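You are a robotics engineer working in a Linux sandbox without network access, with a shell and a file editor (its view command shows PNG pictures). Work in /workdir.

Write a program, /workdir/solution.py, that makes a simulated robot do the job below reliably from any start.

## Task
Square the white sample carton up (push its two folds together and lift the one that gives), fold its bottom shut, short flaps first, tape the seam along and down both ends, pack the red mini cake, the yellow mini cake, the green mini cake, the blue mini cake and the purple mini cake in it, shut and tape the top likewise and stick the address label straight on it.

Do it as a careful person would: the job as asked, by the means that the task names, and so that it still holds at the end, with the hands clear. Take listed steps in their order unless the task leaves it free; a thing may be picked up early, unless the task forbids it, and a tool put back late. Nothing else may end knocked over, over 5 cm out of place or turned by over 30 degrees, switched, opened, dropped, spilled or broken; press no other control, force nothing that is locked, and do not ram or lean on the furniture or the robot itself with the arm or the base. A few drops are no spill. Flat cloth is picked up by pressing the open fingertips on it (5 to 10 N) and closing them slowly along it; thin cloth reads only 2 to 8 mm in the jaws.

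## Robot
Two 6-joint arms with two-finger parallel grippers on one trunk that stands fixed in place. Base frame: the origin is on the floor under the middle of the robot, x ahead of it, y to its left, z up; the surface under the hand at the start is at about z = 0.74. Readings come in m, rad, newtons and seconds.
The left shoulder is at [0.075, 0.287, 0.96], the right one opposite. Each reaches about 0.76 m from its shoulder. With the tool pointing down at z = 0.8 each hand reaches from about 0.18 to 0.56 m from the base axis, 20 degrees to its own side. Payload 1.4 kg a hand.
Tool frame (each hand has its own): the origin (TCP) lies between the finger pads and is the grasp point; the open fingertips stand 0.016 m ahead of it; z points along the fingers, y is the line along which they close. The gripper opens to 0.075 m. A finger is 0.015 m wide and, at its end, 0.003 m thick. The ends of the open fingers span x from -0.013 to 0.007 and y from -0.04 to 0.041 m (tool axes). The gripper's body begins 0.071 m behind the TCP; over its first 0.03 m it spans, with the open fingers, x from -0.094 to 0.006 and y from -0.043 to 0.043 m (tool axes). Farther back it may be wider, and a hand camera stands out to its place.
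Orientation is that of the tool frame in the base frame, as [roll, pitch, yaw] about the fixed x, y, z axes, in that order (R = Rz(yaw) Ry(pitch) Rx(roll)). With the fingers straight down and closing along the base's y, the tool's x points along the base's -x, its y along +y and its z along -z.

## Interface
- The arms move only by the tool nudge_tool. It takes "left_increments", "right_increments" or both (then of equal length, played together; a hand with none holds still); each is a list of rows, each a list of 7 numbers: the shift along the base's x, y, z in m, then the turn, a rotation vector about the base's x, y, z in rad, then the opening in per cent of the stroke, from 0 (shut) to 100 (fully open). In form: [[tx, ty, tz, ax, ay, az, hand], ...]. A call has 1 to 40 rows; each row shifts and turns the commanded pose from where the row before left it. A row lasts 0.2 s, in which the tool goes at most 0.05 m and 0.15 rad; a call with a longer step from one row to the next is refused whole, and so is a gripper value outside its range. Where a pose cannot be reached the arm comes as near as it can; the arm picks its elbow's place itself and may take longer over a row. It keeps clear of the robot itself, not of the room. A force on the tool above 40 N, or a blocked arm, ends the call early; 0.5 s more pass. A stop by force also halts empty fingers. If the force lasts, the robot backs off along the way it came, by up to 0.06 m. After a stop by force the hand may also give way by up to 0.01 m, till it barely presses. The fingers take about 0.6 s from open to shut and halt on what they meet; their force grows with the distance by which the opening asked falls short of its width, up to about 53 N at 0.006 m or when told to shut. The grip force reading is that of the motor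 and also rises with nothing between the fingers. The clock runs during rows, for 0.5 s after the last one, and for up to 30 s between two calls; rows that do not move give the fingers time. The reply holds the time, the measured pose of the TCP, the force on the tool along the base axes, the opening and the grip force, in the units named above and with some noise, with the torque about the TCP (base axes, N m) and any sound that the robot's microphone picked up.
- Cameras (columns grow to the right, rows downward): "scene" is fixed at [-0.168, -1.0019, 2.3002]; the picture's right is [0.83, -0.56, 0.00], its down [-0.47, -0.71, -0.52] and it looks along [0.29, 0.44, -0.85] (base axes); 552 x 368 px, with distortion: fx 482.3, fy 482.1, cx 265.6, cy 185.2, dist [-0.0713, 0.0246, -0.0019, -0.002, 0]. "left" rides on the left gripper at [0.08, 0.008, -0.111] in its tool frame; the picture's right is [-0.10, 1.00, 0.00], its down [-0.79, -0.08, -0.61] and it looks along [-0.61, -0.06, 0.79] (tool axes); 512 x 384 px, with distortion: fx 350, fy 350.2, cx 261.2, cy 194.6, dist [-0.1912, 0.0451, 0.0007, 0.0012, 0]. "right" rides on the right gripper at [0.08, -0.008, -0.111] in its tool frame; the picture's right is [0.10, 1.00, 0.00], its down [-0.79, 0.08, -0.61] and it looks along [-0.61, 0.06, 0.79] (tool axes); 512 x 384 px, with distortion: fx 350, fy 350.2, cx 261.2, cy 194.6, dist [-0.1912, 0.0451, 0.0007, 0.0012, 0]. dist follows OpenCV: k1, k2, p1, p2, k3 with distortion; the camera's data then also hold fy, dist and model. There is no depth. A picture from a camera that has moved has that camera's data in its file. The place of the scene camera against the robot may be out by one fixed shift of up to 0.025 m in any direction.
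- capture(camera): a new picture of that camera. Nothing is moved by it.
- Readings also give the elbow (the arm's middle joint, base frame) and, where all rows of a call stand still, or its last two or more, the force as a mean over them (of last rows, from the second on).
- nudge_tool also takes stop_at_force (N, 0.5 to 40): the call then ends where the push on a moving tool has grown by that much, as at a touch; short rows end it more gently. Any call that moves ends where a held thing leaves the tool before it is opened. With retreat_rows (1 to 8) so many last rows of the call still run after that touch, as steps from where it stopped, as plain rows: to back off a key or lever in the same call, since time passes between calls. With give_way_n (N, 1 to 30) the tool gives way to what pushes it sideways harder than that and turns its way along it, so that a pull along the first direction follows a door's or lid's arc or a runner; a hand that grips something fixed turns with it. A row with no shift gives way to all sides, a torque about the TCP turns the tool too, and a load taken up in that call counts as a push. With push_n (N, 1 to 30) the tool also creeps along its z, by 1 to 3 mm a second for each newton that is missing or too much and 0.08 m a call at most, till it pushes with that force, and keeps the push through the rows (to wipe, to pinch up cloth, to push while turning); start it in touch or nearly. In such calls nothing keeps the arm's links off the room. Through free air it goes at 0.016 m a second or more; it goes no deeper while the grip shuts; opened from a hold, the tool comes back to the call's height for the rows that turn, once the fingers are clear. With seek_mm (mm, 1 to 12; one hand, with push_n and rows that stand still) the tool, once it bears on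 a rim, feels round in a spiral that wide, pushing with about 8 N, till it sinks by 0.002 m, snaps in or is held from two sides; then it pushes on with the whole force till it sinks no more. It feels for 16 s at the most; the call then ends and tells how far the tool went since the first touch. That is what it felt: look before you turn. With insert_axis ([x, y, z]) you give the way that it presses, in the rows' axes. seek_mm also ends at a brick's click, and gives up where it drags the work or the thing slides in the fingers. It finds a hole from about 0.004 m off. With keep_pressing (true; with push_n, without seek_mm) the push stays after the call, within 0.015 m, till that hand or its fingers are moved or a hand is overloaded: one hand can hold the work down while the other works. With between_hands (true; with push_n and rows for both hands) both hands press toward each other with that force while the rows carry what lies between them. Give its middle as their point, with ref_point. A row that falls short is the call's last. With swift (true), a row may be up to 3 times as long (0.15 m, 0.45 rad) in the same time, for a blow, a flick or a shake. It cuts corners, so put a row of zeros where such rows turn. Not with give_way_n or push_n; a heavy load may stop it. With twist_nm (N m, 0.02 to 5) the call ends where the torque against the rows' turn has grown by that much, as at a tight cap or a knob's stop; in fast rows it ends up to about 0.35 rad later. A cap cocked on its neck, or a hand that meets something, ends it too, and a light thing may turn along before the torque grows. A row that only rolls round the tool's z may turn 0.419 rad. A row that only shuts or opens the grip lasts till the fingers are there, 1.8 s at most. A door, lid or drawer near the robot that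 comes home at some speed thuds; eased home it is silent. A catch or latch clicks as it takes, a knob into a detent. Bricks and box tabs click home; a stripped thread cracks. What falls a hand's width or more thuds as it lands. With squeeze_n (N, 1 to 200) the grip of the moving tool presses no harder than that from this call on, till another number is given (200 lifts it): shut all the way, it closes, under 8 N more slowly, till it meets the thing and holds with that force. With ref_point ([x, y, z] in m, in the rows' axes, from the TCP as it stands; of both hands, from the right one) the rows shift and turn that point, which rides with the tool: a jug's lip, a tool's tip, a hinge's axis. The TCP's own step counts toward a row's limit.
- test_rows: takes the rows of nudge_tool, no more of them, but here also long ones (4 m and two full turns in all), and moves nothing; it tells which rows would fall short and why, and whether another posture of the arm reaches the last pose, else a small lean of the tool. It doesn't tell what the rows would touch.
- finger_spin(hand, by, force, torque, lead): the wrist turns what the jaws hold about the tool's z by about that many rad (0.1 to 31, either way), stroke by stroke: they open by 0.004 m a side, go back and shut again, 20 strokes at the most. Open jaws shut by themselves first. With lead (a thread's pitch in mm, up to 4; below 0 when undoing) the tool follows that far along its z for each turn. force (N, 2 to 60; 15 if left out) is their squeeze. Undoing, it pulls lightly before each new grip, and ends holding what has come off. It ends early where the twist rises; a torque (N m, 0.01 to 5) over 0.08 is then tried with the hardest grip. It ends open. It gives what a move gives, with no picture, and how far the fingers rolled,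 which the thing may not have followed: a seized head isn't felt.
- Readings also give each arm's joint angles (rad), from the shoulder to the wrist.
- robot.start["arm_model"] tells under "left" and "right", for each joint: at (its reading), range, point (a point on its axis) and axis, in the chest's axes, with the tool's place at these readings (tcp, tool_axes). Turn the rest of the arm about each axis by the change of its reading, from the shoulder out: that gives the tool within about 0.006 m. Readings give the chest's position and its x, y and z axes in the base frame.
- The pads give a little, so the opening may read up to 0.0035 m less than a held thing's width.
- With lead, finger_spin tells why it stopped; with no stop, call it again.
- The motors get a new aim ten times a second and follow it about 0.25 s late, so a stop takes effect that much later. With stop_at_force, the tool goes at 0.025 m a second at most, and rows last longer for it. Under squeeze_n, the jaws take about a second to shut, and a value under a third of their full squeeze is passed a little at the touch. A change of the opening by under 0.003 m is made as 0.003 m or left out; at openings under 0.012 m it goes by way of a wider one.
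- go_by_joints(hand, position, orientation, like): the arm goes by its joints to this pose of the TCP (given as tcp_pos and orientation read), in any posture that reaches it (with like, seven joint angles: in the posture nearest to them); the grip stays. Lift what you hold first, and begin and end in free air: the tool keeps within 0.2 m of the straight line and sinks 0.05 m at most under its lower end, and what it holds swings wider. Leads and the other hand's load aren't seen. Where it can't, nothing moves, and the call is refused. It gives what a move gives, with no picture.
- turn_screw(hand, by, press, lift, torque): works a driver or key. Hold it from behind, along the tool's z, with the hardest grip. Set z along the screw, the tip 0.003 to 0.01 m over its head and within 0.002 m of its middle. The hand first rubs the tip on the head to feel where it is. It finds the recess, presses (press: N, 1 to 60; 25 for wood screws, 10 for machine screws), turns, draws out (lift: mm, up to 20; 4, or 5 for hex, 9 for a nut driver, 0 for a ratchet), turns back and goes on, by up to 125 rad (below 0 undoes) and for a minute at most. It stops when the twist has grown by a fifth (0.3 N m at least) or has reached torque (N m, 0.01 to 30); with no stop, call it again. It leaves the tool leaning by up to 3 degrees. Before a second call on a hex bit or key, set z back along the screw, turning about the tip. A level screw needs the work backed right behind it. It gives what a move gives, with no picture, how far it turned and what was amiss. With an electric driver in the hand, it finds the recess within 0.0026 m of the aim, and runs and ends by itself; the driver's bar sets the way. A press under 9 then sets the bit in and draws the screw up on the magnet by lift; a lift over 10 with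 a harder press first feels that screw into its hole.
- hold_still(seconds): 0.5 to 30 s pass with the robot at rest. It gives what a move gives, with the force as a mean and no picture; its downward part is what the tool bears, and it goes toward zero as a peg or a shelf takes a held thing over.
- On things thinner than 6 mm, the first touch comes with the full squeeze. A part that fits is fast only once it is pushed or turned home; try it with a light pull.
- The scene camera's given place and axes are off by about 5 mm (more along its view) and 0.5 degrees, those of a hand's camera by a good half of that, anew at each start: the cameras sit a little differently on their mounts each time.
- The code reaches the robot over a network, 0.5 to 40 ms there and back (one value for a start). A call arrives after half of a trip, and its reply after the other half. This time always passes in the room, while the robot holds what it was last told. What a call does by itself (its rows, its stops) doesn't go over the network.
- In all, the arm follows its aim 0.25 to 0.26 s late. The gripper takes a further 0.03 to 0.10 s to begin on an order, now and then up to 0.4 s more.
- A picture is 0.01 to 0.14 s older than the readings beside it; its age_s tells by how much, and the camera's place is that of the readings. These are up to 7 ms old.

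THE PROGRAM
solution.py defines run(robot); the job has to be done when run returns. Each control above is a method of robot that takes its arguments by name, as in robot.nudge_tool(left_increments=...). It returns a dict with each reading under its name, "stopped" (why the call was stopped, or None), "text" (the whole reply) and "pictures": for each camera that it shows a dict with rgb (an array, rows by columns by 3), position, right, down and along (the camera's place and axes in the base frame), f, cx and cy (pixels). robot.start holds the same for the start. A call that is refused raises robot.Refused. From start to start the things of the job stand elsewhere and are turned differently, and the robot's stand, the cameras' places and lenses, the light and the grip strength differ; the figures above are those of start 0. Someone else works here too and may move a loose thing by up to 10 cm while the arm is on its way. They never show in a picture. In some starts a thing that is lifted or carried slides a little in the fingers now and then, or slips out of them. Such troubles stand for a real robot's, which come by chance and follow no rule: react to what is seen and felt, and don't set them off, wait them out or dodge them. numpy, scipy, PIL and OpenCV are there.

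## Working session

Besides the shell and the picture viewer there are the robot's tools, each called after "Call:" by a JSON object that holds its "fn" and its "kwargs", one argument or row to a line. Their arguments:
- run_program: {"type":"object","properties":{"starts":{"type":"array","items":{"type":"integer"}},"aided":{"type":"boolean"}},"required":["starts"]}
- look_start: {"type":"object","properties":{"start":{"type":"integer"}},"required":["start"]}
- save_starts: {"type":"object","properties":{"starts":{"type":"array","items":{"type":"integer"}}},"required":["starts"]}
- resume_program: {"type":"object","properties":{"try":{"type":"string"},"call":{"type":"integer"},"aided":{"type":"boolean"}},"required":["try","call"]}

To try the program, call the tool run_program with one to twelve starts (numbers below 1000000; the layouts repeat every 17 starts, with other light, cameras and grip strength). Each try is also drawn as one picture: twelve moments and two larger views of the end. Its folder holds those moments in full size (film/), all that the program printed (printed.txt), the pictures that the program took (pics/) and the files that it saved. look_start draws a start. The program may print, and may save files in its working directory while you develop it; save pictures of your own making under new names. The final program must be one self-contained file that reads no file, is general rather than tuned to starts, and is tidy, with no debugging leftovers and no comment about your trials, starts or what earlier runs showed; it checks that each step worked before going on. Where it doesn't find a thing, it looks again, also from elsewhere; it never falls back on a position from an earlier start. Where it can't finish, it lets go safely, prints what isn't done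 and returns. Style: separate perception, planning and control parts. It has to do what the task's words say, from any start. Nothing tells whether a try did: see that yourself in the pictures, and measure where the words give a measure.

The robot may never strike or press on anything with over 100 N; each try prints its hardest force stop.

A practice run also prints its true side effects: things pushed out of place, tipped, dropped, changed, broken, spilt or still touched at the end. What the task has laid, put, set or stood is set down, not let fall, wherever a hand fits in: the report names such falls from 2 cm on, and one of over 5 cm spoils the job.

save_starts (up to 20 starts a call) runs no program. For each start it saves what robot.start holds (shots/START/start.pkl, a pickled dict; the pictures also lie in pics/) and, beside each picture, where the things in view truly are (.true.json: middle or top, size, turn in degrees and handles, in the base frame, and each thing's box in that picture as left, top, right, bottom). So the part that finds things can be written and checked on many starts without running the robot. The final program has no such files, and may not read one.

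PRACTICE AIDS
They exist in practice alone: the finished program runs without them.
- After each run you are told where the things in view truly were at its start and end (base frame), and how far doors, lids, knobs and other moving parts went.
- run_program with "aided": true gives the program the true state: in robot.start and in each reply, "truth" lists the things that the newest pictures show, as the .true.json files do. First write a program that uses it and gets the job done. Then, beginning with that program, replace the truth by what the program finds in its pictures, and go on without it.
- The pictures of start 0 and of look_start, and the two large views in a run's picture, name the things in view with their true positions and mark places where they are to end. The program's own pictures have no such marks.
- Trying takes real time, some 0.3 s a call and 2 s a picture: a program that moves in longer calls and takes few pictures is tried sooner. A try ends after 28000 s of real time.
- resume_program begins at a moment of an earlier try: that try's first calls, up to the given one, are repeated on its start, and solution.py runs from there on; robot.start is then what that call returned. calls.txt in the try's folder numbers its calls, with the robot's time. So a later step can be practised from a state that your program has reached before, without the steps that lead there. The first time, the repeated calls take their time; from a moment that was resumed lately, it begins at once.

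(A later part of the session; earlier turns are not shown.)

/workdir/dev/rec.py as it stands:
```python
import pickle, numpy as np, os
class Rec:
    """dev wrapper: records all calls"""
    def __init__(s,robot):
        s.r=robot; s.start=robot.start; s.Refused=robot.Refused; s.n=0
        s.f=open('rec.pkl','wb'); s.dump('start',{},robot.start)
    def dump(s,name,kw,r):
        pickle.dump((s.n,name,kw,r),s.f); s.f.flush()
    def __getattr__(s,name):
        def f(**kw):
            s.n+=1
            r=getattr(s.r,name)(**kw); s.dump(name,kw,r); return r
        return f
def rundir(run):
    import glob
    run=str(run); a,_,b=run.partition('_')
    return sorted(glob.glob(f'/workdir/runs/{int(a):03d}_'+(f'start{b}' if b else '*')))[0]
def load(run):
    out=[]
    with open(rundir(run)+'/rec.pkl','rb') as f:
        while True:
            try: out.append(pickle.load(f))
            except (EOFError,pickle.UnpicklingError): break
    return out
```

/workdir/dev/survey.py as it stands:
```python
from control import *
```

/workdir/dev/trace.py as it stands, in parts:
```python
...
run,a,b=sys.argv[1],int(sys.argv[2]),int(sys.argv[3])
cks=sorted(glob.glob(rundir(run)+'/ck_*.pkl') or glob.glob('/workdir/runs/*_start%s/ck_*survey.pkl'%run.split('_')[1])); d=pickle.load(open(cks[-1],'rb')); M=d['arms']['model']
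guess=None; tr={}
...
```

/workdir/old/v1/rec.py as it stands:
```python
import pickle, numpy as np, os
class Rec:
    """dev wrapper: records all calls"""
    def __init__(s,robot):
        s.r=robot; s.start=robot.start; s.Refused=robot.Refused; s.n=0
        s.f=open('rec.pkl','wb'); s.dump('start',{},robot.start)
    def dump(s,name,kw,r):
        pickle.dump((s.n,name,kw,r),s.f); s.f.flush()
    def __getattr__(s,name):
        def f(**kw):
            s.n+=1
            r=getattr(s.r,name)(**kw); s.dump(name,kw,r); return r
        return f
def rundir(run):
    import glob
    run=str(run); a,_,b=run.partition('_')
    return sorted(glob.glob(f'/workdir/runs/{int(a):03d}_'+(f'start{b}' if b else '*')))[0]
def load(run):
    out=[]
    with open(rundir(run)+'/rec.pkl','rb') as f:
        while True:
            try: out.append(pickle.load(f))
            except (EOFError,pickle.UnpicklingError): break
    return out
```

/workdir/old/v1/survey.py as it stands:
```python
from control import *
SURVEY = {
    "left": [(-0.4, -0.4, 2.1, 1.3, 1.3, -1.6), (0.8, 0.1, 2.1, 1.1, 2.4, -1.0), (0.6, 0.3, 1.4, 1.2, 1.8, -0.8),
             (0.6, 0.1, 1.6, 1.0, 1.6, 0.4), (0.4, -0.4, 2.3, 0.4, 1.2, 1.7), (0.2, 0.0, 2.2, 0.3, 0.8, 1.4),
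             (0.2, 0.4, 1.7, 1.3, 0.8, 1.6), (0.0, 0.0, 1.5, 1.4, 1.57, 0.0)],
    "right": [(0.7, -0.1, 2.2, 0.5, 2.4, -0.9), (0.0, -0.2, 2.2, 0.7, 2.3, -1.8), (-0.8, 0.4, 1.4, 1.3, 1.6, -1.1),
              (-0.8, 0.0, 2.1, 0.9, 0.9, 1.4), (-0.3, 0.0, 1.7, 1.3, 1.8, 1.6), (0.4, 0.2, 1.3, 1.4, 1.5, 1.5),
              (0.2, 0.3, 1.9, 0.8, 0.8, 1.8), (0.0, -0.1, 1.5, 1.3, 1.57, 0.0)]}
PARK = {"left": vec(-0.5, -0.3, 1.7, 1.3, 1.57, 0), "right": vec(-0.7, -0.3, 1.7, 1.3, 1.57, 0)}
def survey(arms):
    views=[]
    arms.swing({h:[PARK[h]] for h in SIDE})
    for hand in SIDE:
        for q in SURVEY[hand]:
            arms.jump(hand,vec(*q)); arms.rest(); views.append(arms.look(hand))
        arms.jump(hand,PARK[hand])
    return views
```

```bash
cd /workdir/dev; cat planning.py
```

```text
from survey import *


# =====================================================================================
# Planning: clearances and paths
# =====================================================================================
def balls(a, b, radius, count):
    """A row of spheres (x, y, z, radius) from a to b."""
    return np.c_[np.linspace(a, b, count), np.full(count, radius)]


def hand_balls(hand, opening):
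    """Spheres that cover the gripper and its camera in the tool frame; the first four are the fingers' ends."""
    half = opening / 2
    fingers = [(x, side * (half + y), z, r) for x, y, z, r in (
        (-0.002, 0, 0.011, 0.005), (-0.004, 0, -0.004, 0.009), (-0.009, 0.001, -0.024, 0.014), (-0.008, 0.007, -0.052, 0.015),
        (-0.035, 0.007, -0.052, 0.015), (-0.06, 0.007, -0.066, 0.013)) for side in (-1, 1)]
    body = [(x, y, -0.088, 0.02) for x in (-0.012, -0.044, -0.076) for y in (-0.027, 0, 0.027)]
    camera = vec(0.08, 0.008 * SIDE[hand], -0.115)
    return np.vstack([fingers, body, balls((-0.044, 0, -0.125), (-0.044, 0, -0.18), 0.038, 3),
                      balls((0, 0, -0.112), camera, 0.008, 5)[:-1], np.r_[camera, 0.018]])


def turns(axis, angles):
    """Rotations about a coordinate axis by many angles."""
    i, j = (axis + 1) % 3, (axis + 2) % 3
    R = np.zeros((len(angles), 3, 3))
    R[:, axis, axis] = 1
    R[:, i, i] = R[:, j, j] = np.cos(angles)
    R[:, j, i] = np.sin(angles)
    R[:, i, j] = -R[:, j, i]
    return R


def arm_balls(model, postures, in_hand):
    """Centres (posture, sphere, xyz) and radii of the spheres of a hand and of its arm."""
    s, q = -SIDE[model.hand], np.atleast_2d(postures) + model.zeros
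    R = turns(2, s * q[:, 0])
    shoulder = arm_base(model.hand) + 0.02 * R[:, :, 0]
    R = R @ turns(1, q[:, 1])
    elbow = shoulder + 0.264 * R[:, :, 2]
    R = R @ turns(1, q[:, 2] - PI / 2)
    heel, knuckle = elbow + 0.06 * R[:, :, 2] + 0.06 * R[:, :, 0], elbow + R @ vec(0.245, 0, 0.06)
    R = R @ turns(1, q[:, 3])
    wrist = knuckle + 0.074 * R[:, :, 0]
    motor = wrist + 0.066 * R[:, :, 2]
    R = R @ turns(2, -s * (q[:, 4] - PI / 2)) @ turns(0, s * q[:, 5]) @ TOOL_AXES
    tool = wrist[:, None] + (in_hand[:, :3] + WRIST_TO_TCP) @ R.transpose(0, 2, 1)
    links = ([motor, (motor + knuckle) / 2] + list(np.linspace(knuckle, heel, 5)) + list(np.linspace(elbow, shoulder, 5)[:3]))
    radii = [0.04, 0.036] + [0.042] * 5 + [0.048] * 3
    return tf(model.base, np.concatenate([tool, np.stack(links, 1)], 1)), np.r_[in_hand[:, 3], radii]


@functools.lru_cache(None)
def box_edges(*half):
    pieces = []
    for axis, a, b in itertools.product(range(3), (-1, 1), (-1, 1)):
        marks = [np.roll([place, a, b], axis) * half for place in np.linspace(-1, 1, round(half[axis] / 0.014) + 1)]
        pieces += zip(marks, marks[1:])
    return np.array(pieces)


class Block:
    """A box-shaped solid, given by its range along each axis of a frame."""

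    def __init__(self, T, x, y, z, colour=None):
        self.T, self.colour = T @ pose((sum(x) / 2, sum(y) / 2, sum(z) / 2)), colour
        self.half = np.abs([x[1] - x[0], y[1] - y[0], z[1] - z[0]]) / 2

    def local(self, points):
        return (points - self.T[:3, 3]) @ self.T[:3, :3]

    def outside(self, local):
        return np.abs(local) - self.half

    def distance(self, points):
        outside = self.outside(self.local(points))
        return np.sqrt((np.maximum(outside, 0) ** 2).sum(-1)) + np.minimum(outside.max(-1), 0)

    def crossings(self, eye, rays):
        middle, half = -eye[:, None] / rays, self.half[:, None] / np.abs(rays)
        return (middle - half).max(0), (middle + half).min(0)

    def hit(self, eye, rays):
        """After how many of its lengths each ray from the eye meets the solid."""
        first, last = self.crossings(self.local(eye), self.T[:3, :3].T @ rays.T + 1e-12)
        return np.where((first < last) & (first > 0), first, np.inf)

    def edges(self):
        """Pieces of the edges, by (piece, end, xyz)."""
        return tf(self.T, box_edges(*self.half.round(5)))


class Drum(Block):
    """A cylinder about the z axis of a frame."""

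    def __init__(self, T, radius, z, colour=None):
        super().__init__(T, (-radius, radius), (-radius, radius), z, colour)

    def outside(self, local):
        return np.stack([np.hypot(local[..., 0], local[..., 1]), np.abs(local[..., 2])], -1) - self.half[1:]

    def crossings(self, eye, rays):
        first, last = super().crossings(eye, rays)
        square = rays[0] ** 2 + rays[1] ** 2
        middle = -eye[:2] @ rays[:2] / square
        half = np.sqrt(np.maximum(middle ** 2 + (self.half[0] ** 2 - eye[:2] @ eye[:2]) / square, 0))
        return np.maximum(first, middle - half), np.minimum(last, middle + half)

    def edges(self):
        rim = np.array([[heading(k * PI / 7), heading((k + 1) * PI / 7)] for k in range(14)])
        return tf(self.T, np.concatenate([rim + EZ, rim - EZ]) * self.half)


class Solid(list):
    """Blocks that stand fixed."""

    def blocks(self):
        return self


TABLE = Solid([Block(np.eye(4), (-2, 2), (-2, 2), (0, TABLE_Z))])
TRUNK = Solid([Block(np.eye(4), (-0.3, 0.163), (-0.44, 0.44), (0.7, 0.863)), Block(np.eye(4), (-0.1, 0.04), (-0.055, 0.055), (0.8, 2))])


def gaps(centres, radii, blocks):
    """For each posture, the least distance between its spheres and the blocks."""
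    return np.min([(block.distance(centres) - radii).min(-1) for block in blocks], 0)


def gaps_between(a, b):
    """For each posture, the least distance between two sets of spheres."""
    (A, ra), (B, rb) = a, b
    square = (A ** 2).sum(-1)[:, :, None] + (B ** 2).sum(-1)[:, None] - 2 * A @ B.transpose(0, 2, 1)
    return (np.sqrt(np.maximum(square, 0)) - ra[:, None] - rb).min((1, 2))


class Room:
    """Judges the postures of one arm among the obstacles and beside the other arm."""

    def __init__(self, model, in_hand, blocks, other=None):
        self.model, self.in_hand, self.blocks, self.other = model, in_hand, blocks, other

    def clearance(self, postures):
        centres, radii = own = arm_balls(self.model, postures, self.in_hand)
        column = np.tile(arm_base(self.model.hand) - vec(0, 0.07)[:, None] * EZ, (len(centres), 1, 1))
        root = np.concatenate([centres[:, -3:], column], 1), vec(0.06, 0.06, 0.06, 0.074, 0.055)
        count = len(self.in_hand)
        gap = np.min([gaps(*own, self.blocks), gaps_between((centres[:, :count], radii[:count]), root), wrist_reach(postures) - 0.08], 0)
        return gap if self.other is None else np.minimum(gap, gaps_between(own, self.other))

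    def route(self, start, goal, wanted=0.025, tries=600):
        """Postures that lead from start to goal by straight joint moves, or None."""
        ends, spare = np.array([start, goal]), self.clearance([start, goal]) - 0.003

        def free(a, b):
            q = np.linspace(a, b, int(np.abs(b - a).max() / 0.04) + 2)
            needed = np.minimum(wanted, (spare + 0.04 * np.abs(q[:, None] - ends).max(-1)).min(1))
            return bool((self.clearance(q) >= needed).all())

        if free(start, goal):
            return [goal]
        random = np.random.default_rng(0)
        trees = [[start]], [[goal]]
        for k in range(tries):
            centre = start + (goal - start) * random.random() + vec(0, -0.25, -0.1, 0, 0, 0)
            target = np.clip(centre + random.normal(0, min(0.8, 0.2 + k / 200), 6), JOINT_LOW + 0.08, JOINT_HIGH - 0.08)
            target[2] = max(target[2], 0.7)
            reached = []
            for tree in trees:
                path = min(tree, key=lambda path: norm(path[-1] - target))
                for part in (1, 0.4):
                    q = path[-1] + (target - path[-1]) * part
                    if free(path[-1], q):
                        tree.append(path + [q])
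                        reached += [tree[-1]] * (part == 1)
                        break
            if len(reached) == 2:
                path = reached[0] + reached[1][-2::-1]
                for _ in range(3):
                    path = [q for a, b in zip(path, path[1:]) for q in (a, (a + b) / 2)] + [goal]
                    short, k = [start], 0
                    while k < len(path) - 1:
                        k = next(j for j in range(len(path) - 1, k, -1) if j == k + 1 or free(path[k], path[j]))
                        short.append(path[k])
                    path = short
                return path[1:]
        return None
```

```bash
cd /workdir/dev; ./py trace.py 68_16 181 196; echo; ./py trace.py 68_16 224 240;
```

```text
181 l*[437 -123 798] w0 r*[376 -562 793] w0 [0.406 -0.337 0.747] yaw -98.2 z[-0.99 0.14 0.01] shear 88.0 LRNF 0 0 0 0 / 0 0 0 0 x^-1
182 l*[437 -122 757] w0 r*[377 -563 754] w0 [0.406 -0.338 0.747] yaw -98.1 z[-0.99 0.14 -0.01] shear 88.0 LRNF 0 0 0 0 / 0 0 0 0 x^-1
183 l*[438 -121 751] w0 r*[376 -560 747] w0 [0.406 -0.338 0.747] yaw -98.1 z[-0.99 0.14 -0.01] shear 88.0 LRNF 0 0 0 0 / 0 0 0 0 x^-1
184 l*[435 -118 737] w0 r*[378 -562 737] w0 [0.406 -0.338 0.747] yaw -98.1 z[-0.99 0.14 -0.01] shear 88.0 LRNF 0 0 0 0 / 0 0 0 0 x^-1
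185 l[435 -118 737] w0 r*[376 -560 738] w0 [0.406 -0.338 0.747] yaw -98.1 z[-0.99 0.14 -0.01] shear 88.0 LRNF 0 0 0 0 / 0 0 0 0 x^-1
186 l[435 -118 737] w0 r*[375 -554 745] w0 [0.406 -0.337 0.747] yaw -98.2 z[-0.99 0.14 0.01] shear 88.0 LRNF 0 0 0 0 / 0 0 0 0 x^-1
187 l[435 -118 737] w0 r*[376 -553 745] w0 [0.406 -0.337 0.747] yaw -98.2 z[-0.99 0.14 0.01] shear 88.0 LRNF 0 0 0 0 / 0 0 0 0 x^-1
188 l[435 -118 737] w0 r*[376 -552 746] w0 [0.406 -0.337 0.747] yaw -98.2 z[-0.99 0.14 0.01] shear 88.0 LRNF 0 0 0 0 / 0 0 0 0 x^-1
189 l[435 -118 737] w0 r*[378 -553 748] w0 [0.406 -0.337 0.747] yaw -98.2 z[-0.99 0.14 0.01] shear 88.0 LRNF 0 0 0 0 / 0 0 0 0 x^-1
190 l*[432 -133 739] w0 r*[380 -532 751] w0 [0.407 -0.333 0.747] yaw -98.6 z[-0.99 0.15 -0.01] shear 88.0 LRNF 0 0 0 0 / 0 0 0 0 x^-1
191 l*[415 -178 759] w0 r*[379 -477 771] w0 [0.402 -0.356 0.747] yaw -98.0 z[-0.99 0.14 0.] shear 88.0 LRNF 0 0 0 0 / 0 0 0 0 x^-0
192 l*[383 -234 796] w0 r*[397 -426 785] w0 [0.402 -0.357 0.747] yaw -97.9 z[-0.99 0.14 0.01] shear 88.0 LRNF 0 0 0 0 / 0 0 0 0 x^-0
193 l*[383 -234 796] w0 r*[399 -427 785] w0 [0.402 -0.357 0.747] yaw -97.9 z[-0.99 0.14 0.01] shear 88.0 LRNF 0 0 0 0 / 0 0 0 0 x^-0
194 l*[383 -234 796] w0 r*[404 -429 790] w0 [0.402 -0.357 0.747] yaw -97.9 z[-0.99 0.14 0.01] shear 88.0 LRNF 0 0 0 0 / 0 0 0 0 x^-0
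195 l*[402 -208 781] w0 r*[400 -441 839] w0 [0.402 -0.357 0.747] yaw -97.9 z[-0.99 0.14 -0.02] shear 88.0 LRNF 0 0 0 0 / 0 0 0 0 x^-0

224 l*[435 -133 794] w0 r*[365 -569 794] w0 [0.4 -0.348 0.747] yaw -99.6 z[-0.99 0.17 0.] shear 88.0 LRNF 0 0 0 0 / 0 0 0 0 x^-0
225 l*[436 -134 757] w0 r*[366 -571 755] w0 [0.4 -0.349 0.746] yaw -99.6 z[-0.99 0.17 0.] shear 88.0 LRNF 0 0 0 0 / 0 0 0 0 x^-0
226 l*[436 -130 748] w0 r*[365 -569 748] w0 [0.4 -0.348 0.747] yaw -99.5 z[-0.99 0.16 -0.02] shear 88.0 LRNF 0 0 0 0 / 0 0 0 0 x^-0
227 l*[432 -128 736] w0 r*[367 -572 737] w0 [0.4 -0.348 0.747] yaw -99.5 z[-0.99 0.16 -0.02] shear 88.0 LRNF 0 0 0 0 / 0 0 0 0 x^-0
228 l[432 -128 736] w0 r*[363 -568 741] w0 [0.4 -0.348 0.748] yaw -99.6 z[-0.99 0.17 0.] shear 88.0 LRNF 0 0 0 0 / 0 0 0 0 x^-0
229 l[432 -128 736] w0 r*[362 -562 738] w0 [0.4 -0.348 0.748] yaw -99.6 z[-0.99 0.17 0.] shear 88.0 LRNF 0 0 0 0 / 0 0 0 0 x^-0
230 l[432 -128 736] w0 r*[366 -561 743] w0 [0.4 -0.348 0.748] yaw -99.6 z[-0.99 0.17 0.] shear 88.0 LRNF 0 0 0 0 / 0 0 0 0 x^-0
231 l[432 -128 736] w0 r*[365 -562 744] w0 [0.4 -0.348 0.748] yaw -99.6 z[-0.99 0.17 0.] shear 88.0 LRNF 0 0 0 0 / 0 0 0 0 x^-0
232 l[432 -128 736] w0 r*[367 -560 744] w0 [0.4 -0.348 0.748] yaw -99.6 z[-0.99 0.17 0.] shear 88.0 LRNF 0 0 0 0 / 0 0 0 0 x^-0
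233 l*[429 -145 739] w0 r*[369 -543 746] w0 [0.401 -0.343 0.747] yaw -99.8 z[-0.99 0.17 0.] shear 88.0 LRNF 0 0 0 0 / 0 0 0 0 x^-0
234 l*[429 -148 740] w0 r*[369 -541 748] w0 [0.401 -0.343 0.747] yaw -99.8 z[-0.99 0.17 0.] shear 87.5 LRNF 0 0 0 0 / 0 0 0 0 x^-0
235 l*[429 -155 743] w0 r*[377 -541 748] w0 [0.405 -0.345 0.747] yaw -99.0 z[-0.99 0.16 0.] shear 87.8 LRNF 0 0 0 0 / 0 0 0 0 x^-0
236 l*[429 -154 743] w0 r*[380 -541 747] w0 [0.407 -0.346 0.747] yaw -98.5 z[-0.99 0.15 0.] shear 87.7 LRNF 0 0 0 0 / 0 0 0 0 x^-0
237 l*[428 -156 743] w0 r*[387 -545 754] w0 [0.409 -0.348 0.75] yaw -97.4 z[-0.99 0.13 0.] shear 85.5 LRNF 0 0 0 0 / 0 0 0 0 x^-0
238 l*[426 -153 741] w0 r*[398 -525 828] w0 [0.415 -0.338 0.788] yaw -95.7 z[-1. 0.1 -0.] shear 59.0 LRNF 0 0 0 0 / 0 0 0 0 x^-0
239 l*[427 -147 738] w0 r*[400 -371 911] w0 [0.419 -0.259 0.83] yaw -99.8 z[-0.99 0.17 -0.01] shear -4.7 LRNF 0 0 0 0 / 0 0 0 0 x^-1
240 l*[452 -29 852] w0 r*[404 -356 908] w0 [0.42 -0.251 0.828] yaw -99.4 z[-0.99 0.16 -0.] shear -9.7 LRNF 0 0 0 0 / 0 0 0 0 x^0
```

```bash
cd /workdir; ls runs | tr '\n' ' '; ls dev/old/exp | tr '\n' ' '; ls runs/010_start3; cat dev/rec.py; cat dev/xp.py; cat dev/lab.py
```

```text
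002_start1 003_start6 004_start6 005_start3 005_start4 006_start10 006_start11 006_start15 006_start3 007_start3 008_start3 009_start3 010_start3 011_start3 012_start3 013_start3 014_start3 015_start3 016_start3 017_start3 018_start3 019_start3 020_start3 021_start3 022_start3 023_start3 024_start3 025_start3 026_start3 027_start3 028_start3 029_start3 030_start3 031_start3 032_start3 033_start3 034_start3 035_start3 036_start3 037_start3 038_start3 039_start3 040_start3 041_start3 042_start3 043_start3 044_start15 044_start3 045_start15 045_start3 046_start3 047_start3 048_start3 049_start3 050_start3 051_start3 052_start3 053_start3 054_start3 055_start3 056_start3 057_start3 058_start3 059_start3 060_start3 061_start3 062_start3 063_start3 064_start3 065_start3 066_start3 067_start17 067_start18 067_start19 067_start21 067_start22 067_start23 067_start24 067_start25 067_start26 067_start29 067_start30 067_start31 068_start16 068_start21 __pycache__ ba.py cam0.py ctl0.py exp10.py exp11.py exp12.py exp13.py exp14.py exp15.py exp16.py exp17.py exp18.py exp19.py exp20.py exp21.py exp22.py exp23.py exp24.py exp25.py exp26.py exp3.py exp4.py exp5.py exp6.py exp7.py exp8.py exp9.py fitk.py fric.py gunlook.py gunr.py hold1.py hold2.py kin.py mba.py mosaic.py ovl.py pick_survey.py selfc.py sfm.py stiff.py stiff2.py t2s.py tumb0.py tumb1.py tumb2.py tumb3.py tumb4.py calls.txt
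ck_down.pkl
ck_up.pkl
film.png
log.txt
printed.txt
rec.pkl
solution.py
import pickle, numpy as np, os
class Rec:
    """dev wrapper: records all calls"""
    def __init__(s,robot):
        s.r=robot; s.start=robot.start; s.Refused=robot.Refused; s.n=0
        s.f=open('rec.pkl','wb'); s.dump('start',{},robot.start)
    def dump(s,name,kw,r):
        pickle.dump((s.n,name,kw,r),s.f); s.f.flush()
    def __getattr__(s,name):
        def f(**kw):
            s.n+=1
            r=getattr(s.r,name)(**kw); s.dump(name,kw,r); return r
        return f
def rundir(run):
    import glob
    run=str(run); a,_,b=run.partition('_')
    return sorted(glob.glob(f'/workdir/runs/{int(a):03d}_'+(f'start{b}' if b else '*')))[0]
def load(run):
    out=[]
    with open(rundir(run)+'/rec.pkl','rb') as f:
        while True:
            try: out.append(pickle.load(f))
            except (EOFError,pickle.UnpicklingError): break
    return out
from dbg import *
def begin(robot,pattern):
    ck=sorted(glob.glob('/workdir/runs/'+pattern))[-1]
    lab=Lab(robot); Truth(lab,int(os.getcwd().split('start')[-1])%17).install()
    class S: start=pickle.load(open(ck,'rb'))['reading']
    job=Job(S); job.arms.robot=lab; load_checkpoint(job,lab,ck); return job,lab
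"""dev harness: recording, truth, checkpoints"""
import pickle, json, os, sys, traceback
from survey import *
from rec import Rec, rundir, load
np.set_printoptions(precision=3,suppress=True,linewidth=200)
LOG=[None]
def log(*a):
    if LOG[0] is None: LOG[0]=open('log.txt','w')
    print(*a,file=LOG[0],flush=True)
class Lab(Rec):
    def __init__(s,robot):
        s.truth={}; s.cakes=[]; s.all_cakes={}; super().__init__(robot)
    def dump(s,name,kw,r):
        super().dump(name,kw,r)
        for l in r.get('text','').split('\n'):
            if l and not l.startswith(('left_','right_','time','chest','taken','stops so far')) and 'joints allow' not in l: log('TEXT',s.n,l)
        ck=[t for t in r.get('truth',[]) if t['name']=='mini cake']
        if ck: s.cakes=ck
        s.all_cakes.update({tuple(np.round(t['centre'],2)):t for t in ck})
        for t in r.get('truth',[]): t['n']=s.n
        if r.get('heard'): log('HEARD',s.n,r['heard'])
        s.now={t['name'].replace('white sample ','').replace('carton ',''):t for t in r.get('truth',[])}
        s.truth.update(s.now)
    def angles(s):
        return ' '.join('%s=%.1f'%(''.join(w[0] if w!='back' else 'k' for w in k.split()),t['now']) for k,t in sorted(s.now.items()) if 'now' in t and (t['now']!=0 or 'wall' in k))
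    def state(s):
        c=s.now.get('carton',{})
        return '[%d] %s %s yaw %s tilt %s'%(s.n,s.angles(),c.get('centre'),c.get('yaw'),c.get('tilt'))
def save(name,arms,**extra):
    r=arms.robot
    pickle.dump(dict(n=r.n,model=arms.model,aim=arms.aim,goal=arms.goal,truth=r.truth,cakes=r.cakes,reading={k:v for k,v in arms.reading.items() if k!='pictures'},extra=extra),open('ck_%s.pkl'%name,'wb'))
    print('ck',name,r.n); log('ck',name,r.n)
def restore(robot,run,name):
    r=Lab(robot)
    if name=='survey':
        a=Arms(r); v,sc,m=pickle.load(open(rundir(run)+'/survey.pkl','rb')); a.aim={h:forward(h,PARK[h]) for h in SIDE}; a.adopt(m); r.n=51
        for _,_,_,x in load(run)[:53]:
            r.truth.update({t['name'].replace('white sample ','').replace('carton ',''):t for t in x.get('truth',[])})
        return r,a,{}
    d=pickle.load(open(rundir(run)+'/ck_%s.pkl'%name,'rb'))
    class Stub: start=d['reading']
    a=Arms(Stub); a.robot=r; a.model,a.aim,a.goal=d['model'],d['aim'],d['goal']; r.n=d['n']; r.truth={**d['truth'],**r.truth}; r.cakes=d['cakes']
    return r,a,d['extra']
def tip(T): return tf(T,TIP)
def camera_pose(arms,hand,eye,target,up):
    """tool pose that puts the camera at eye looking at target"""
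    s=SIDE[hand]; C=pose((.08,.008*s,-.111),frame(vec(-.61,-.06*s,.79),x=vec(-.1*s,1,0)))
    return pose(eye,frame(np.asarray(target)-eye,y=up))@inv(C)
def aim_camera(arms,hand,eye,target):
    c=[camera_pose(arms,hand,np.asarray(eye,float),np.asarray(target,float),expm(unit(np.asarray(target)-eye)*a)@vec(.3,.2,1)) for a in np.arange(0,6.28,.2)]
    T=max(c,key=arms.model[hand].margin); return T,arms.model[hand].margin(T)
def shot(arms,hand,eye,target,views):
    T,m=aim_camera(arms,hand,eye,target)
    if m<.02: log('no view',eye,m); return
    arms.jump(hand,arms.model[hand].joints_for(T)); arms.rest(); views.append(arms.look(hand)); pickle.dump(views,open('views.pkl','wb'))
```

```bash
cd /workdir/dev; ./py trace.py 68_21 128 138 | cut -c1-100; echo; ./py trace.py 68_21 170 182 | sed -E 's/ z\[[^]]*\]//' | cut -c1-100; grep -n "SEE\|DONE\|TROUBLE" ../runs/068_start16/log.txt | cut -c1-150 | sed -E 's/ z\[[^]]*\]//'
```

```text
128 l*[418 -78 748] w0 r*[433 -521 748] w0 [0.429 -0.296 0.747] yaw -88.1 z[-1. -0.03 0.] shear 88.0
129 l*[415 -75 739] w0 r*[433 -523 739] w0 [0.429 -0.296 0.747] yaw -88.1 z[-1. -0.03 0.] shear 88.0
130 l[415 -75 739] w0 r*[432 -522 747] w0 [0.429 -0.296 0.747] yaw -88.1 z[-1. -0.03 0.] shear 88.0 
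131 l[415 -75 739] w0 r*[429 -516 741] w0 [0.429 -0.296 0.747] yaw -88.2 z[-1. -0.03 0.01] shear 88.
132 l[415 -75 739] w0 r*[431 -513 743] w0 [0.429 -0.296 0.747] yaw -88.2 z[-1. -0.03 0.01] shear 88.
133 l[415 -75 739] w0 r*[432 -513 746] w0 [0.429 -0.296 0.747] yaw -88.2 z[-1. -0.03 0.01] shear 88.
134 l[415 -75 739] w0 r*[433 -514 747] w0 [0.429 -0.296 0.747] yaw -88.2 z[-1. -0.03 0.01] shear 88.
135 l*[416 -90 742] w0 r*[430 -497 750] w0 [0.429 -0.288 0.747] yaw -88.7 z[-1. -0.02 0.01] shear 88
136 l*[414 -137 765] w0 r*[425 -437 772] w0 [0.429 -0.323 0.747] yaw -88.8 z[-1. -0.02 0.] shear 88.
137 l*[406 -195 814] w0 r*[440 -386 782] w0 [0.429 -0.323 0.747] yaw -88.8 z[-1. -0.02 0.] shear 88.
138 l*[406 -195 814] w0 r*[441 -387 783] w0 [0.429 -0.323 0.747] yaw -88.8 z[-1. -0.02 0.] shear 88.

170 l*[408 -84 747] w0 r*[422 -526 746] w0 [0.422 -0.3 0.747] yaw -87.9 shear 88.0 LRNF 0 0 0 0 / 0 
171 l*[405 -81 739] w0 r*[423 -528 737] w0 [0.422 -0.3 0.747] yaw -87.9 shear 88.0 LRNF 0 0 0 0 / 0 
172 l[405 -81 739] w0 r*[421 -526 741] w0 [0.422 -0.3 0.747] yaw -87.9 shear 88.0 LRNF 0 0 0 0 / 0 0
173 l[405 -81 739] w0 r*[420 -522 743] w0 [0.422 -0.3 0.747] yaw -88.0 shear 88.0 LRNF 0 0 0 0 / 0 0
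174 l[405 -81 739] w0 r*[423 -519 746] w0 [0.422 -0.3 0.747] yaw -88.0 shear 88.0 LRNF 0 0 0 0 / 0 0
175 l*[408 -94 742] w0 r*[421 -502 748] w0 [0.421 -0.292 0.747] yaw -88.4 shear 88.0 LRNF 0 0 0 0 / 
176 l*[410 -97 743] w0 r*[422 -498 751] w0 [0.422 -0.293 0.748] yaw -88.4 shear 87.1 LRNF 0 0 0 0 / 
177 l*[416 -103 746] w0 r*[427 -496 747] w0 [0.426 -0.295 0.747] yaw -88.2 shear 88.0 LRNF 0 0 0 0 /
178 l*[415 -104 746] w0 r*[433 -496 748] w0 [0.429 -0.295 0.747] yaw -87.4 shear 87.9 LRNF 0 0 0 0 /
179 l*[415 -107 747] w0 r*[445 -499 758] w0 [0.434 -0.298 0.752] yaw -85.7 shear 84.4 LRNF 0 0 0 0 /
180 l*[413 -103 743] w0 r*[439 -476 833] w0 [0.432 -0.285 0.79] yaw -86.1 shear 57.2 LRNF 0 0 0 0 / 
181 l*[413 -99 740] w0 r*[417 -324 912] w0 [0.422 -0.207 0.829] yaw -88.6 shear -5.6 LRNF 0 0 0 0 / 
182 l*[404 20 853] w0 r*[418 -305 907] w0 [0.422 -0.197 0.827] yaw -88.6 shear -12.1 LRNF 0 0 0 0 / 
3:DONE 51 survey t=42 real=97 cpu=37
8:SEE 92 drag at [ 0.455 -0.36   0.745] yaw -87.4 shear 88.0 LRNF 0 0 0 0 / 0 0 0 0 off 19 -9 7.3 like 0.99 ERR 1 -2 0.7 z-2 sh0.
9:SEE 103 drag at [ 0.417 -0.343  0.745] yaw -93.1 shear 88.0 LRNF 0 0 0 0 / 0 0 0 0 off 22 -8 6.9 like 1.00 ERR -2 -1 0.9 z-3 sh
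10:SEE 115 drag at [ 0.415 -0.343  0.745] yaw -94.7 shear 88.0 LRNF 0 0 0 0 / 0 0 0 0 off 20 -8 5.3 like 1.00 ERR -1 -2 0.3 z-3 s
11:SEE 127 drag at [ 0.412 -0.341  0.745] yaw -96.2 shear 88.0 LRNF 0 0 0 0 / 0 0 0 0 off 17 -6 3.8 like 0.99 ERR -1 -1 0.0 z-3 s
12:SEE 139 drag at [ 0.41  -0.341  0.745] yaw -96.6 shear 88.0 LRNF 0 0 0 0 / 0 0 0 0 off 15 -6 3.4 like 0.99 ERR -2 -2 0.1 z-3 s
13:TROUBLE 139 the flat carton does not come to its place < upend:145 square:102 make_room:43
15:SEE 153 recover at [ 0.412 -0.342  0.745] yaw -96.2 shear 88.0 LRNF 0 0 0 0 / 0 0 0 0 off 2 -1 0.4 like 1.00 ERR 0 -3 0.5 z-3 
16:SEE 164 drag at [ 0.406 -0.339  0.745] yaw -97.3 shear 88.0 LRNF 0 0 0 0 / 0 0 0 0 off 11 -4 2.7 like 0.99 ERR -1 -1 0.4 z-3 s
17:SEE 176 drag at [ 0.405 -0.338  0.745] yaw -97.7 shear 88.0 LRNF 0 0 0 0 / 0 0 0 0 off 10 -3 2.3 like 0.99 ERR -1 -1 0.4 z-3 s
18:SEE 180 make_room at [ 0.406 -0.34   0.745] yaw -97.7 shear 88.0 LRNF 0 0 0 0 / 0 0 0 0 off 1 -2 0.0 like 1.00 ERR -0 -3 0.4 z
19:TROUBLE 195 the fingertip has slipped off the fold < upend:145 square:105 buckle:70 lead_fold:54 confirm:21
21:SEE 208 recover at [ 0.401 -0.355  0.747] yaw -97.7 shear 86.7 LRNF 0 0 0 0 / 0 0 0 0 off -5 -15 0.0 like 0.99 ERR -1 2 0.4 z-
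22:SEE 219 drag at [ 0.398 -0.349  0.745] yaw -99.2 shear 88.0 LRNF 0 0 0 0 / 0 0 0 0 off 3 -14 0.8 like 0.98 ERR -2 -1 0.4 z-2 s
23:SEE 223 make_room at [ 0.4   -0.349  0.745] yaw -99.2 shear 88.0 LRNF 0 0 0 0 / 0 0 0 0 off 2 0 0.0 like 0.99 ERR 0 -1 0.4 z-2
24:SEE 247 lean_over at [ 0.416 -0.264  0.828] yaw -100.0 shear -1.3 LRNF 2 0 0 -2 / 0 0 0 0 off 2 -0 -0.8 like 0.98 ERR -1 -1 -0
26:TROUBLE 254 an arm was stopped: out of reach, approached as far as the arm can: row 2 (row 2: the arm would meet the other arm; short by 0.005 m an
30:SEE 273 recover at [ 0.431 -0.211  0.877] yaw -74.6 shear -1.3 LRNF 2 0 0 12 / 0 0 0 0 off 15 53 19.9 like 0.93 ERR 2 1 0.0 z0 sh0.9
31:DONE 273 upend t=478 real=730 cpu=95
35:SEE 304 spread at [ 0.44  -0.21   0.877] yaw -59.0 shear 1.3 LRNF 4 0 -27 -19 / 0 0 0 0 off -0 -0 -0.0 like 0.94 ERR -3 1 0.1 z0 sh0.6 
36:SEE 323 fold_alone at [ 0.436 -0.207  0.877] yaw -59.0 shear 1.3 LRNF 0 56 -29 -23 / 0 0 0 0 off -4 3 -0.0 like 0.95 ERR -3 -2 -0.2 z0 
37:SEE 340 crease at [ 0.439 -0.211  0.877] yaw -59.4 shear 2.7 LRNF 0 94 -29 -23 / 0 0 0 0 off 3 -4 -0.4 like 0.93 ERR -2 -1 0.9 z0 sh0.4
38:SEE 370 fold_far_flap at [ 0.43  -0.213  0.877] yaw -56.3 shear 2.7 LRNF 87 90 -29 46 / 0 0 0 0 off -9 -2 3.1 like 0.87 ERR -1 -1 0.1 z
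40:SEE 388 fold_alone at [ 0.434 -0.207  0.877] yaw -58.6 shear 1.3 LRNF 89 90 52 42 / 0 0 0 0 off 4 6 -2.3 like 0.90 ERR -1 -1 -0.0 z0 sh
41:SEE 394 hold_long_flaps at [ 0.431 -0.205  0.877] yaw -58.6 shear 1.3 LRNF 90 90 90 90 / 0 0 0 0 off -3 2 -0.0 like 0.97 ERR -2 2 -0.1 
66:TROUBLE 427 an arm was stopped: out of reach, approached as far as the arm can: row 2 (row 2: the arm would meet the other arm; short by 0.012 m an
70:SEE 448 recover at [ 0.43  -0.204  0.877] yaw -57.5 shear 1.3 LRNF 90 90 90 90 / 0 0 0 0 off -1 1 1.1 like 0.82 ERR -1 -2 0.7 z0 sh1.3 
72:SEE 454 hold_long_flaps at [ 0.429 -0.202  0.877] yaw -58.2 shear 0.0 LRNF 94 84 70 52 / 0 0 0 0 off -1 2 -0.8 like 0.83 ERR -3 -0 -0.2
74:TROUBLE 454 the long flaps are not down < close:265 hold_long_flaps:250 confirm:21
```

```bash
cd /workdir/dev; sed -i "s#cks=sorted(glob.glob(rundir(run)+'/ck_\*.pkl')#cks=sorted(glob.glob(rundir(run)+'/ck_[0-9]*.pkl')#" trace.py; for r in 9 10 11 12 13 14; do echo "== $r"; ./py trace.py ${r}_3 0 400 2>&1 | sed -E 's/ w[0-9]+//g; s/\[0\.[^]]*\] yaw [-0-9.]+ z\[[^]]*\]//; s/LRNF.*x\^/^/; s/\[[0-9]+ /[/g' | awk '{ if ($0 ~ /shear 8[0-9]/) print }' | awk '{printf "%s; ", $0}' | sed -E 's/shear //g; s/  +/ /g' | cut -c1-1500; echo; done
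```

```text
== 9
52 l*[-78 842] r*[-519 812] 88.0 ^-1; 54 l*[-82 755] r*[-515 753] 88.0 ^-0; 55 l*[-82 745] r*[-517 745] 88.0 ^-0; 56 l*[-82 742] r*[-517 744] 88.0 ^-0; 57 l*[-85 742] r*[-517 744] 88.0 ^-0; 58 l[-85 742] r*[-509 739] 88.0 ^-0; 59 l[-85 742] r*[-503 739] 88.0 ^-0; 60 l[-85 742] r*[-498 739] 88.0 ^-0; 61 l[-85 742] r*[-491 738] 88.0 ^-0; 65 l[-84 742] r*[-491 739] 88.0 ^-0; 66 l[-84 742] r*[-491 743] 88.0 ^0; 67 l[-84 742] r*[-491 746] 88.0 ^1; 68 l[-84 742] r*[-491 757] 88.0 ^2; 70 l[-84 742] r*[-488 781] 88.0 ^6; 71 l[-84 742] r*[-485 804] 88.0 ^9; 72 l[-83 742] r*[-476 836] 88.0 ^14; 74 l[-80 740] r*[-465 861] 88.0 ^17; 75 l[-74 741] r*[-450 879] 87.9 ^20; 76 l[-65 740] r*[-433 890] 87.9 ^22; 78 l[-59 740] r*[-422 893] 87.9 ^22; 79 l[-53 739] r*[-407 896] 87.9 ^22; 81 l[-52 739] r*[-414 895] 87.9 ^22; 82 l[-52 739] r*[-422 888] 87.8 ^21; 83 l[-52 739] r*[-427 882] 87.8 ^20; 84 l[-53 739] r*[-432 874] 87.8 ^19; 85 l[-56 739] r*[-439 864] 87.8 ^17; 

== 10
52 l*[-76 813] r*[-519 812] 88.0 ^-1; 53 l*[-74 737] r*[-520 743] 88.0 ^-1; 55 l*[-89 738] r*[-497 739] 88.0 ^-1; 56 l*[-91 739] r*[-495 739] 88.0 ^-1; 57 l*[-93 739] r*[-492 739] 88.0 ^-1; 58 l*[-94 740] r*[-490 739] 88.0 ^-1; 61 l[-95 740] r*[-490 739] 88.0 ^-1; 62 l[-95 740] r*[-490 745] 88.0 ^-0; 63 l[-95 740] r*[-490 754] 88.0 ^1; 64 l[-95 740] r*[-490 745] 88.0 ^-0; 65 l*[-88 738] r*[-500 737] 88.0 ^-1; 66 l*[-89 737] r*[-497 738] 88.0 ^-0; 67 l*[-90 738] r*[-495 739] 88.0 ^-0; 68 l*[-94 739] r*[-493 739] 88.0 ^-0; 69 l*[-96 739] r*[-491 740] 88.0 ^-0; 72 l[-96 739] r*[-491 740] 88.0 ^-0; 73 l[-96 739] r*[-491 744] 88.0 ^0; 74 l[-96 739] r*[-491 754] 88.0 ^2; 75 l[-96 739] r*[-491 745] 88.0 ^0; 76 l*[-89 737] r*[-505 738] 88.0 ^-0; 77 l*[-93 738] r*[-502 738] 88.0 ^-0; 78 l*[-95 739] r*[-500 737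] 88.0 ^-0; 79 l*[-97 739] r*[-498 737] 88.0 ^-0; 80 l*[-99 739] r*[-495 737] 88.0 ^-0; 83 l[-99 739] r*[-495 738] 88.0 ^-0; 84 l[-99 739] r*[-495 745] 88.0 ^1; 85 l[-99 739] r*[-495 753] 88.0 ^2; 86 l[-99 739] r*[-495 744] 88.0 ^0; 87 l*[-90 737] r*[-506 737] 88.0 ^-0; 88 l*[-91 738] r*[-497 742] 88.0 ^0; 89 l*[-92 738] r*[-495 743] 88.0 ^0; 90 l*[-95 740] r*[-493 743] 88.0 ^0; 91 l*[-96 739] r*[-491 743] 88.0 ^0; 94 l[-96 739] r*[-491 743] 88.0 ^0; 95 l[-96 739] r*[-491 747] 88.0 ^1; 96 l[-96 739] r*[-490 756] 88.0 ^2; 97 l[-96 739] r*[-491 747] 88.0 ^1; 98 l*[-89 737] r*[-502 738] 88.0 ^-0; 

== 11
52 l*[-77 813] r*[-518 812] 88.0 ^-1; 53 l*[-81 741] r*[-521 740] 88.0 ^-1; 56 l[-81 741] r*[-518 743] 88.0 ^-0; 57 l[-81 741] r*[-511 742] 88.0 ^-0; 58 l[-81 741] r*[-511 743] 88.0 ^-0; 59 l[-81 741] r*[-510 744] 88.0 ^-0; 60 l[-81 741] r*[-511 744] 88.0 ^-0; 61 l*[-90 743] r*[-496 747] 88.0 ^-0; 62 l*[-92 745] r*[-493 747] 88.0 ^-0; 63 l*[-95 746] r*[-489 748] 87.7 ^-0; 64 l[-96 747] r*[-490 749] 87.5 ^-0; 65 l[-97 747] r*[-490 761] 83.6 ^-0; 

== 12
67 l*[-94 745] r*[-490 768] 80.9 ^-1; 75 l*[-88 744] r*[-483 821] 80.4 ^7; 76 l*[-87 744] r*[-485 822] 81.7 ^8; 77 l*[-86 744] r*[-471 856] 81.7 ^12; 78 l*[-85 744] r*[-472 856] 81.7 ^13; 

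== 13

== 14
```

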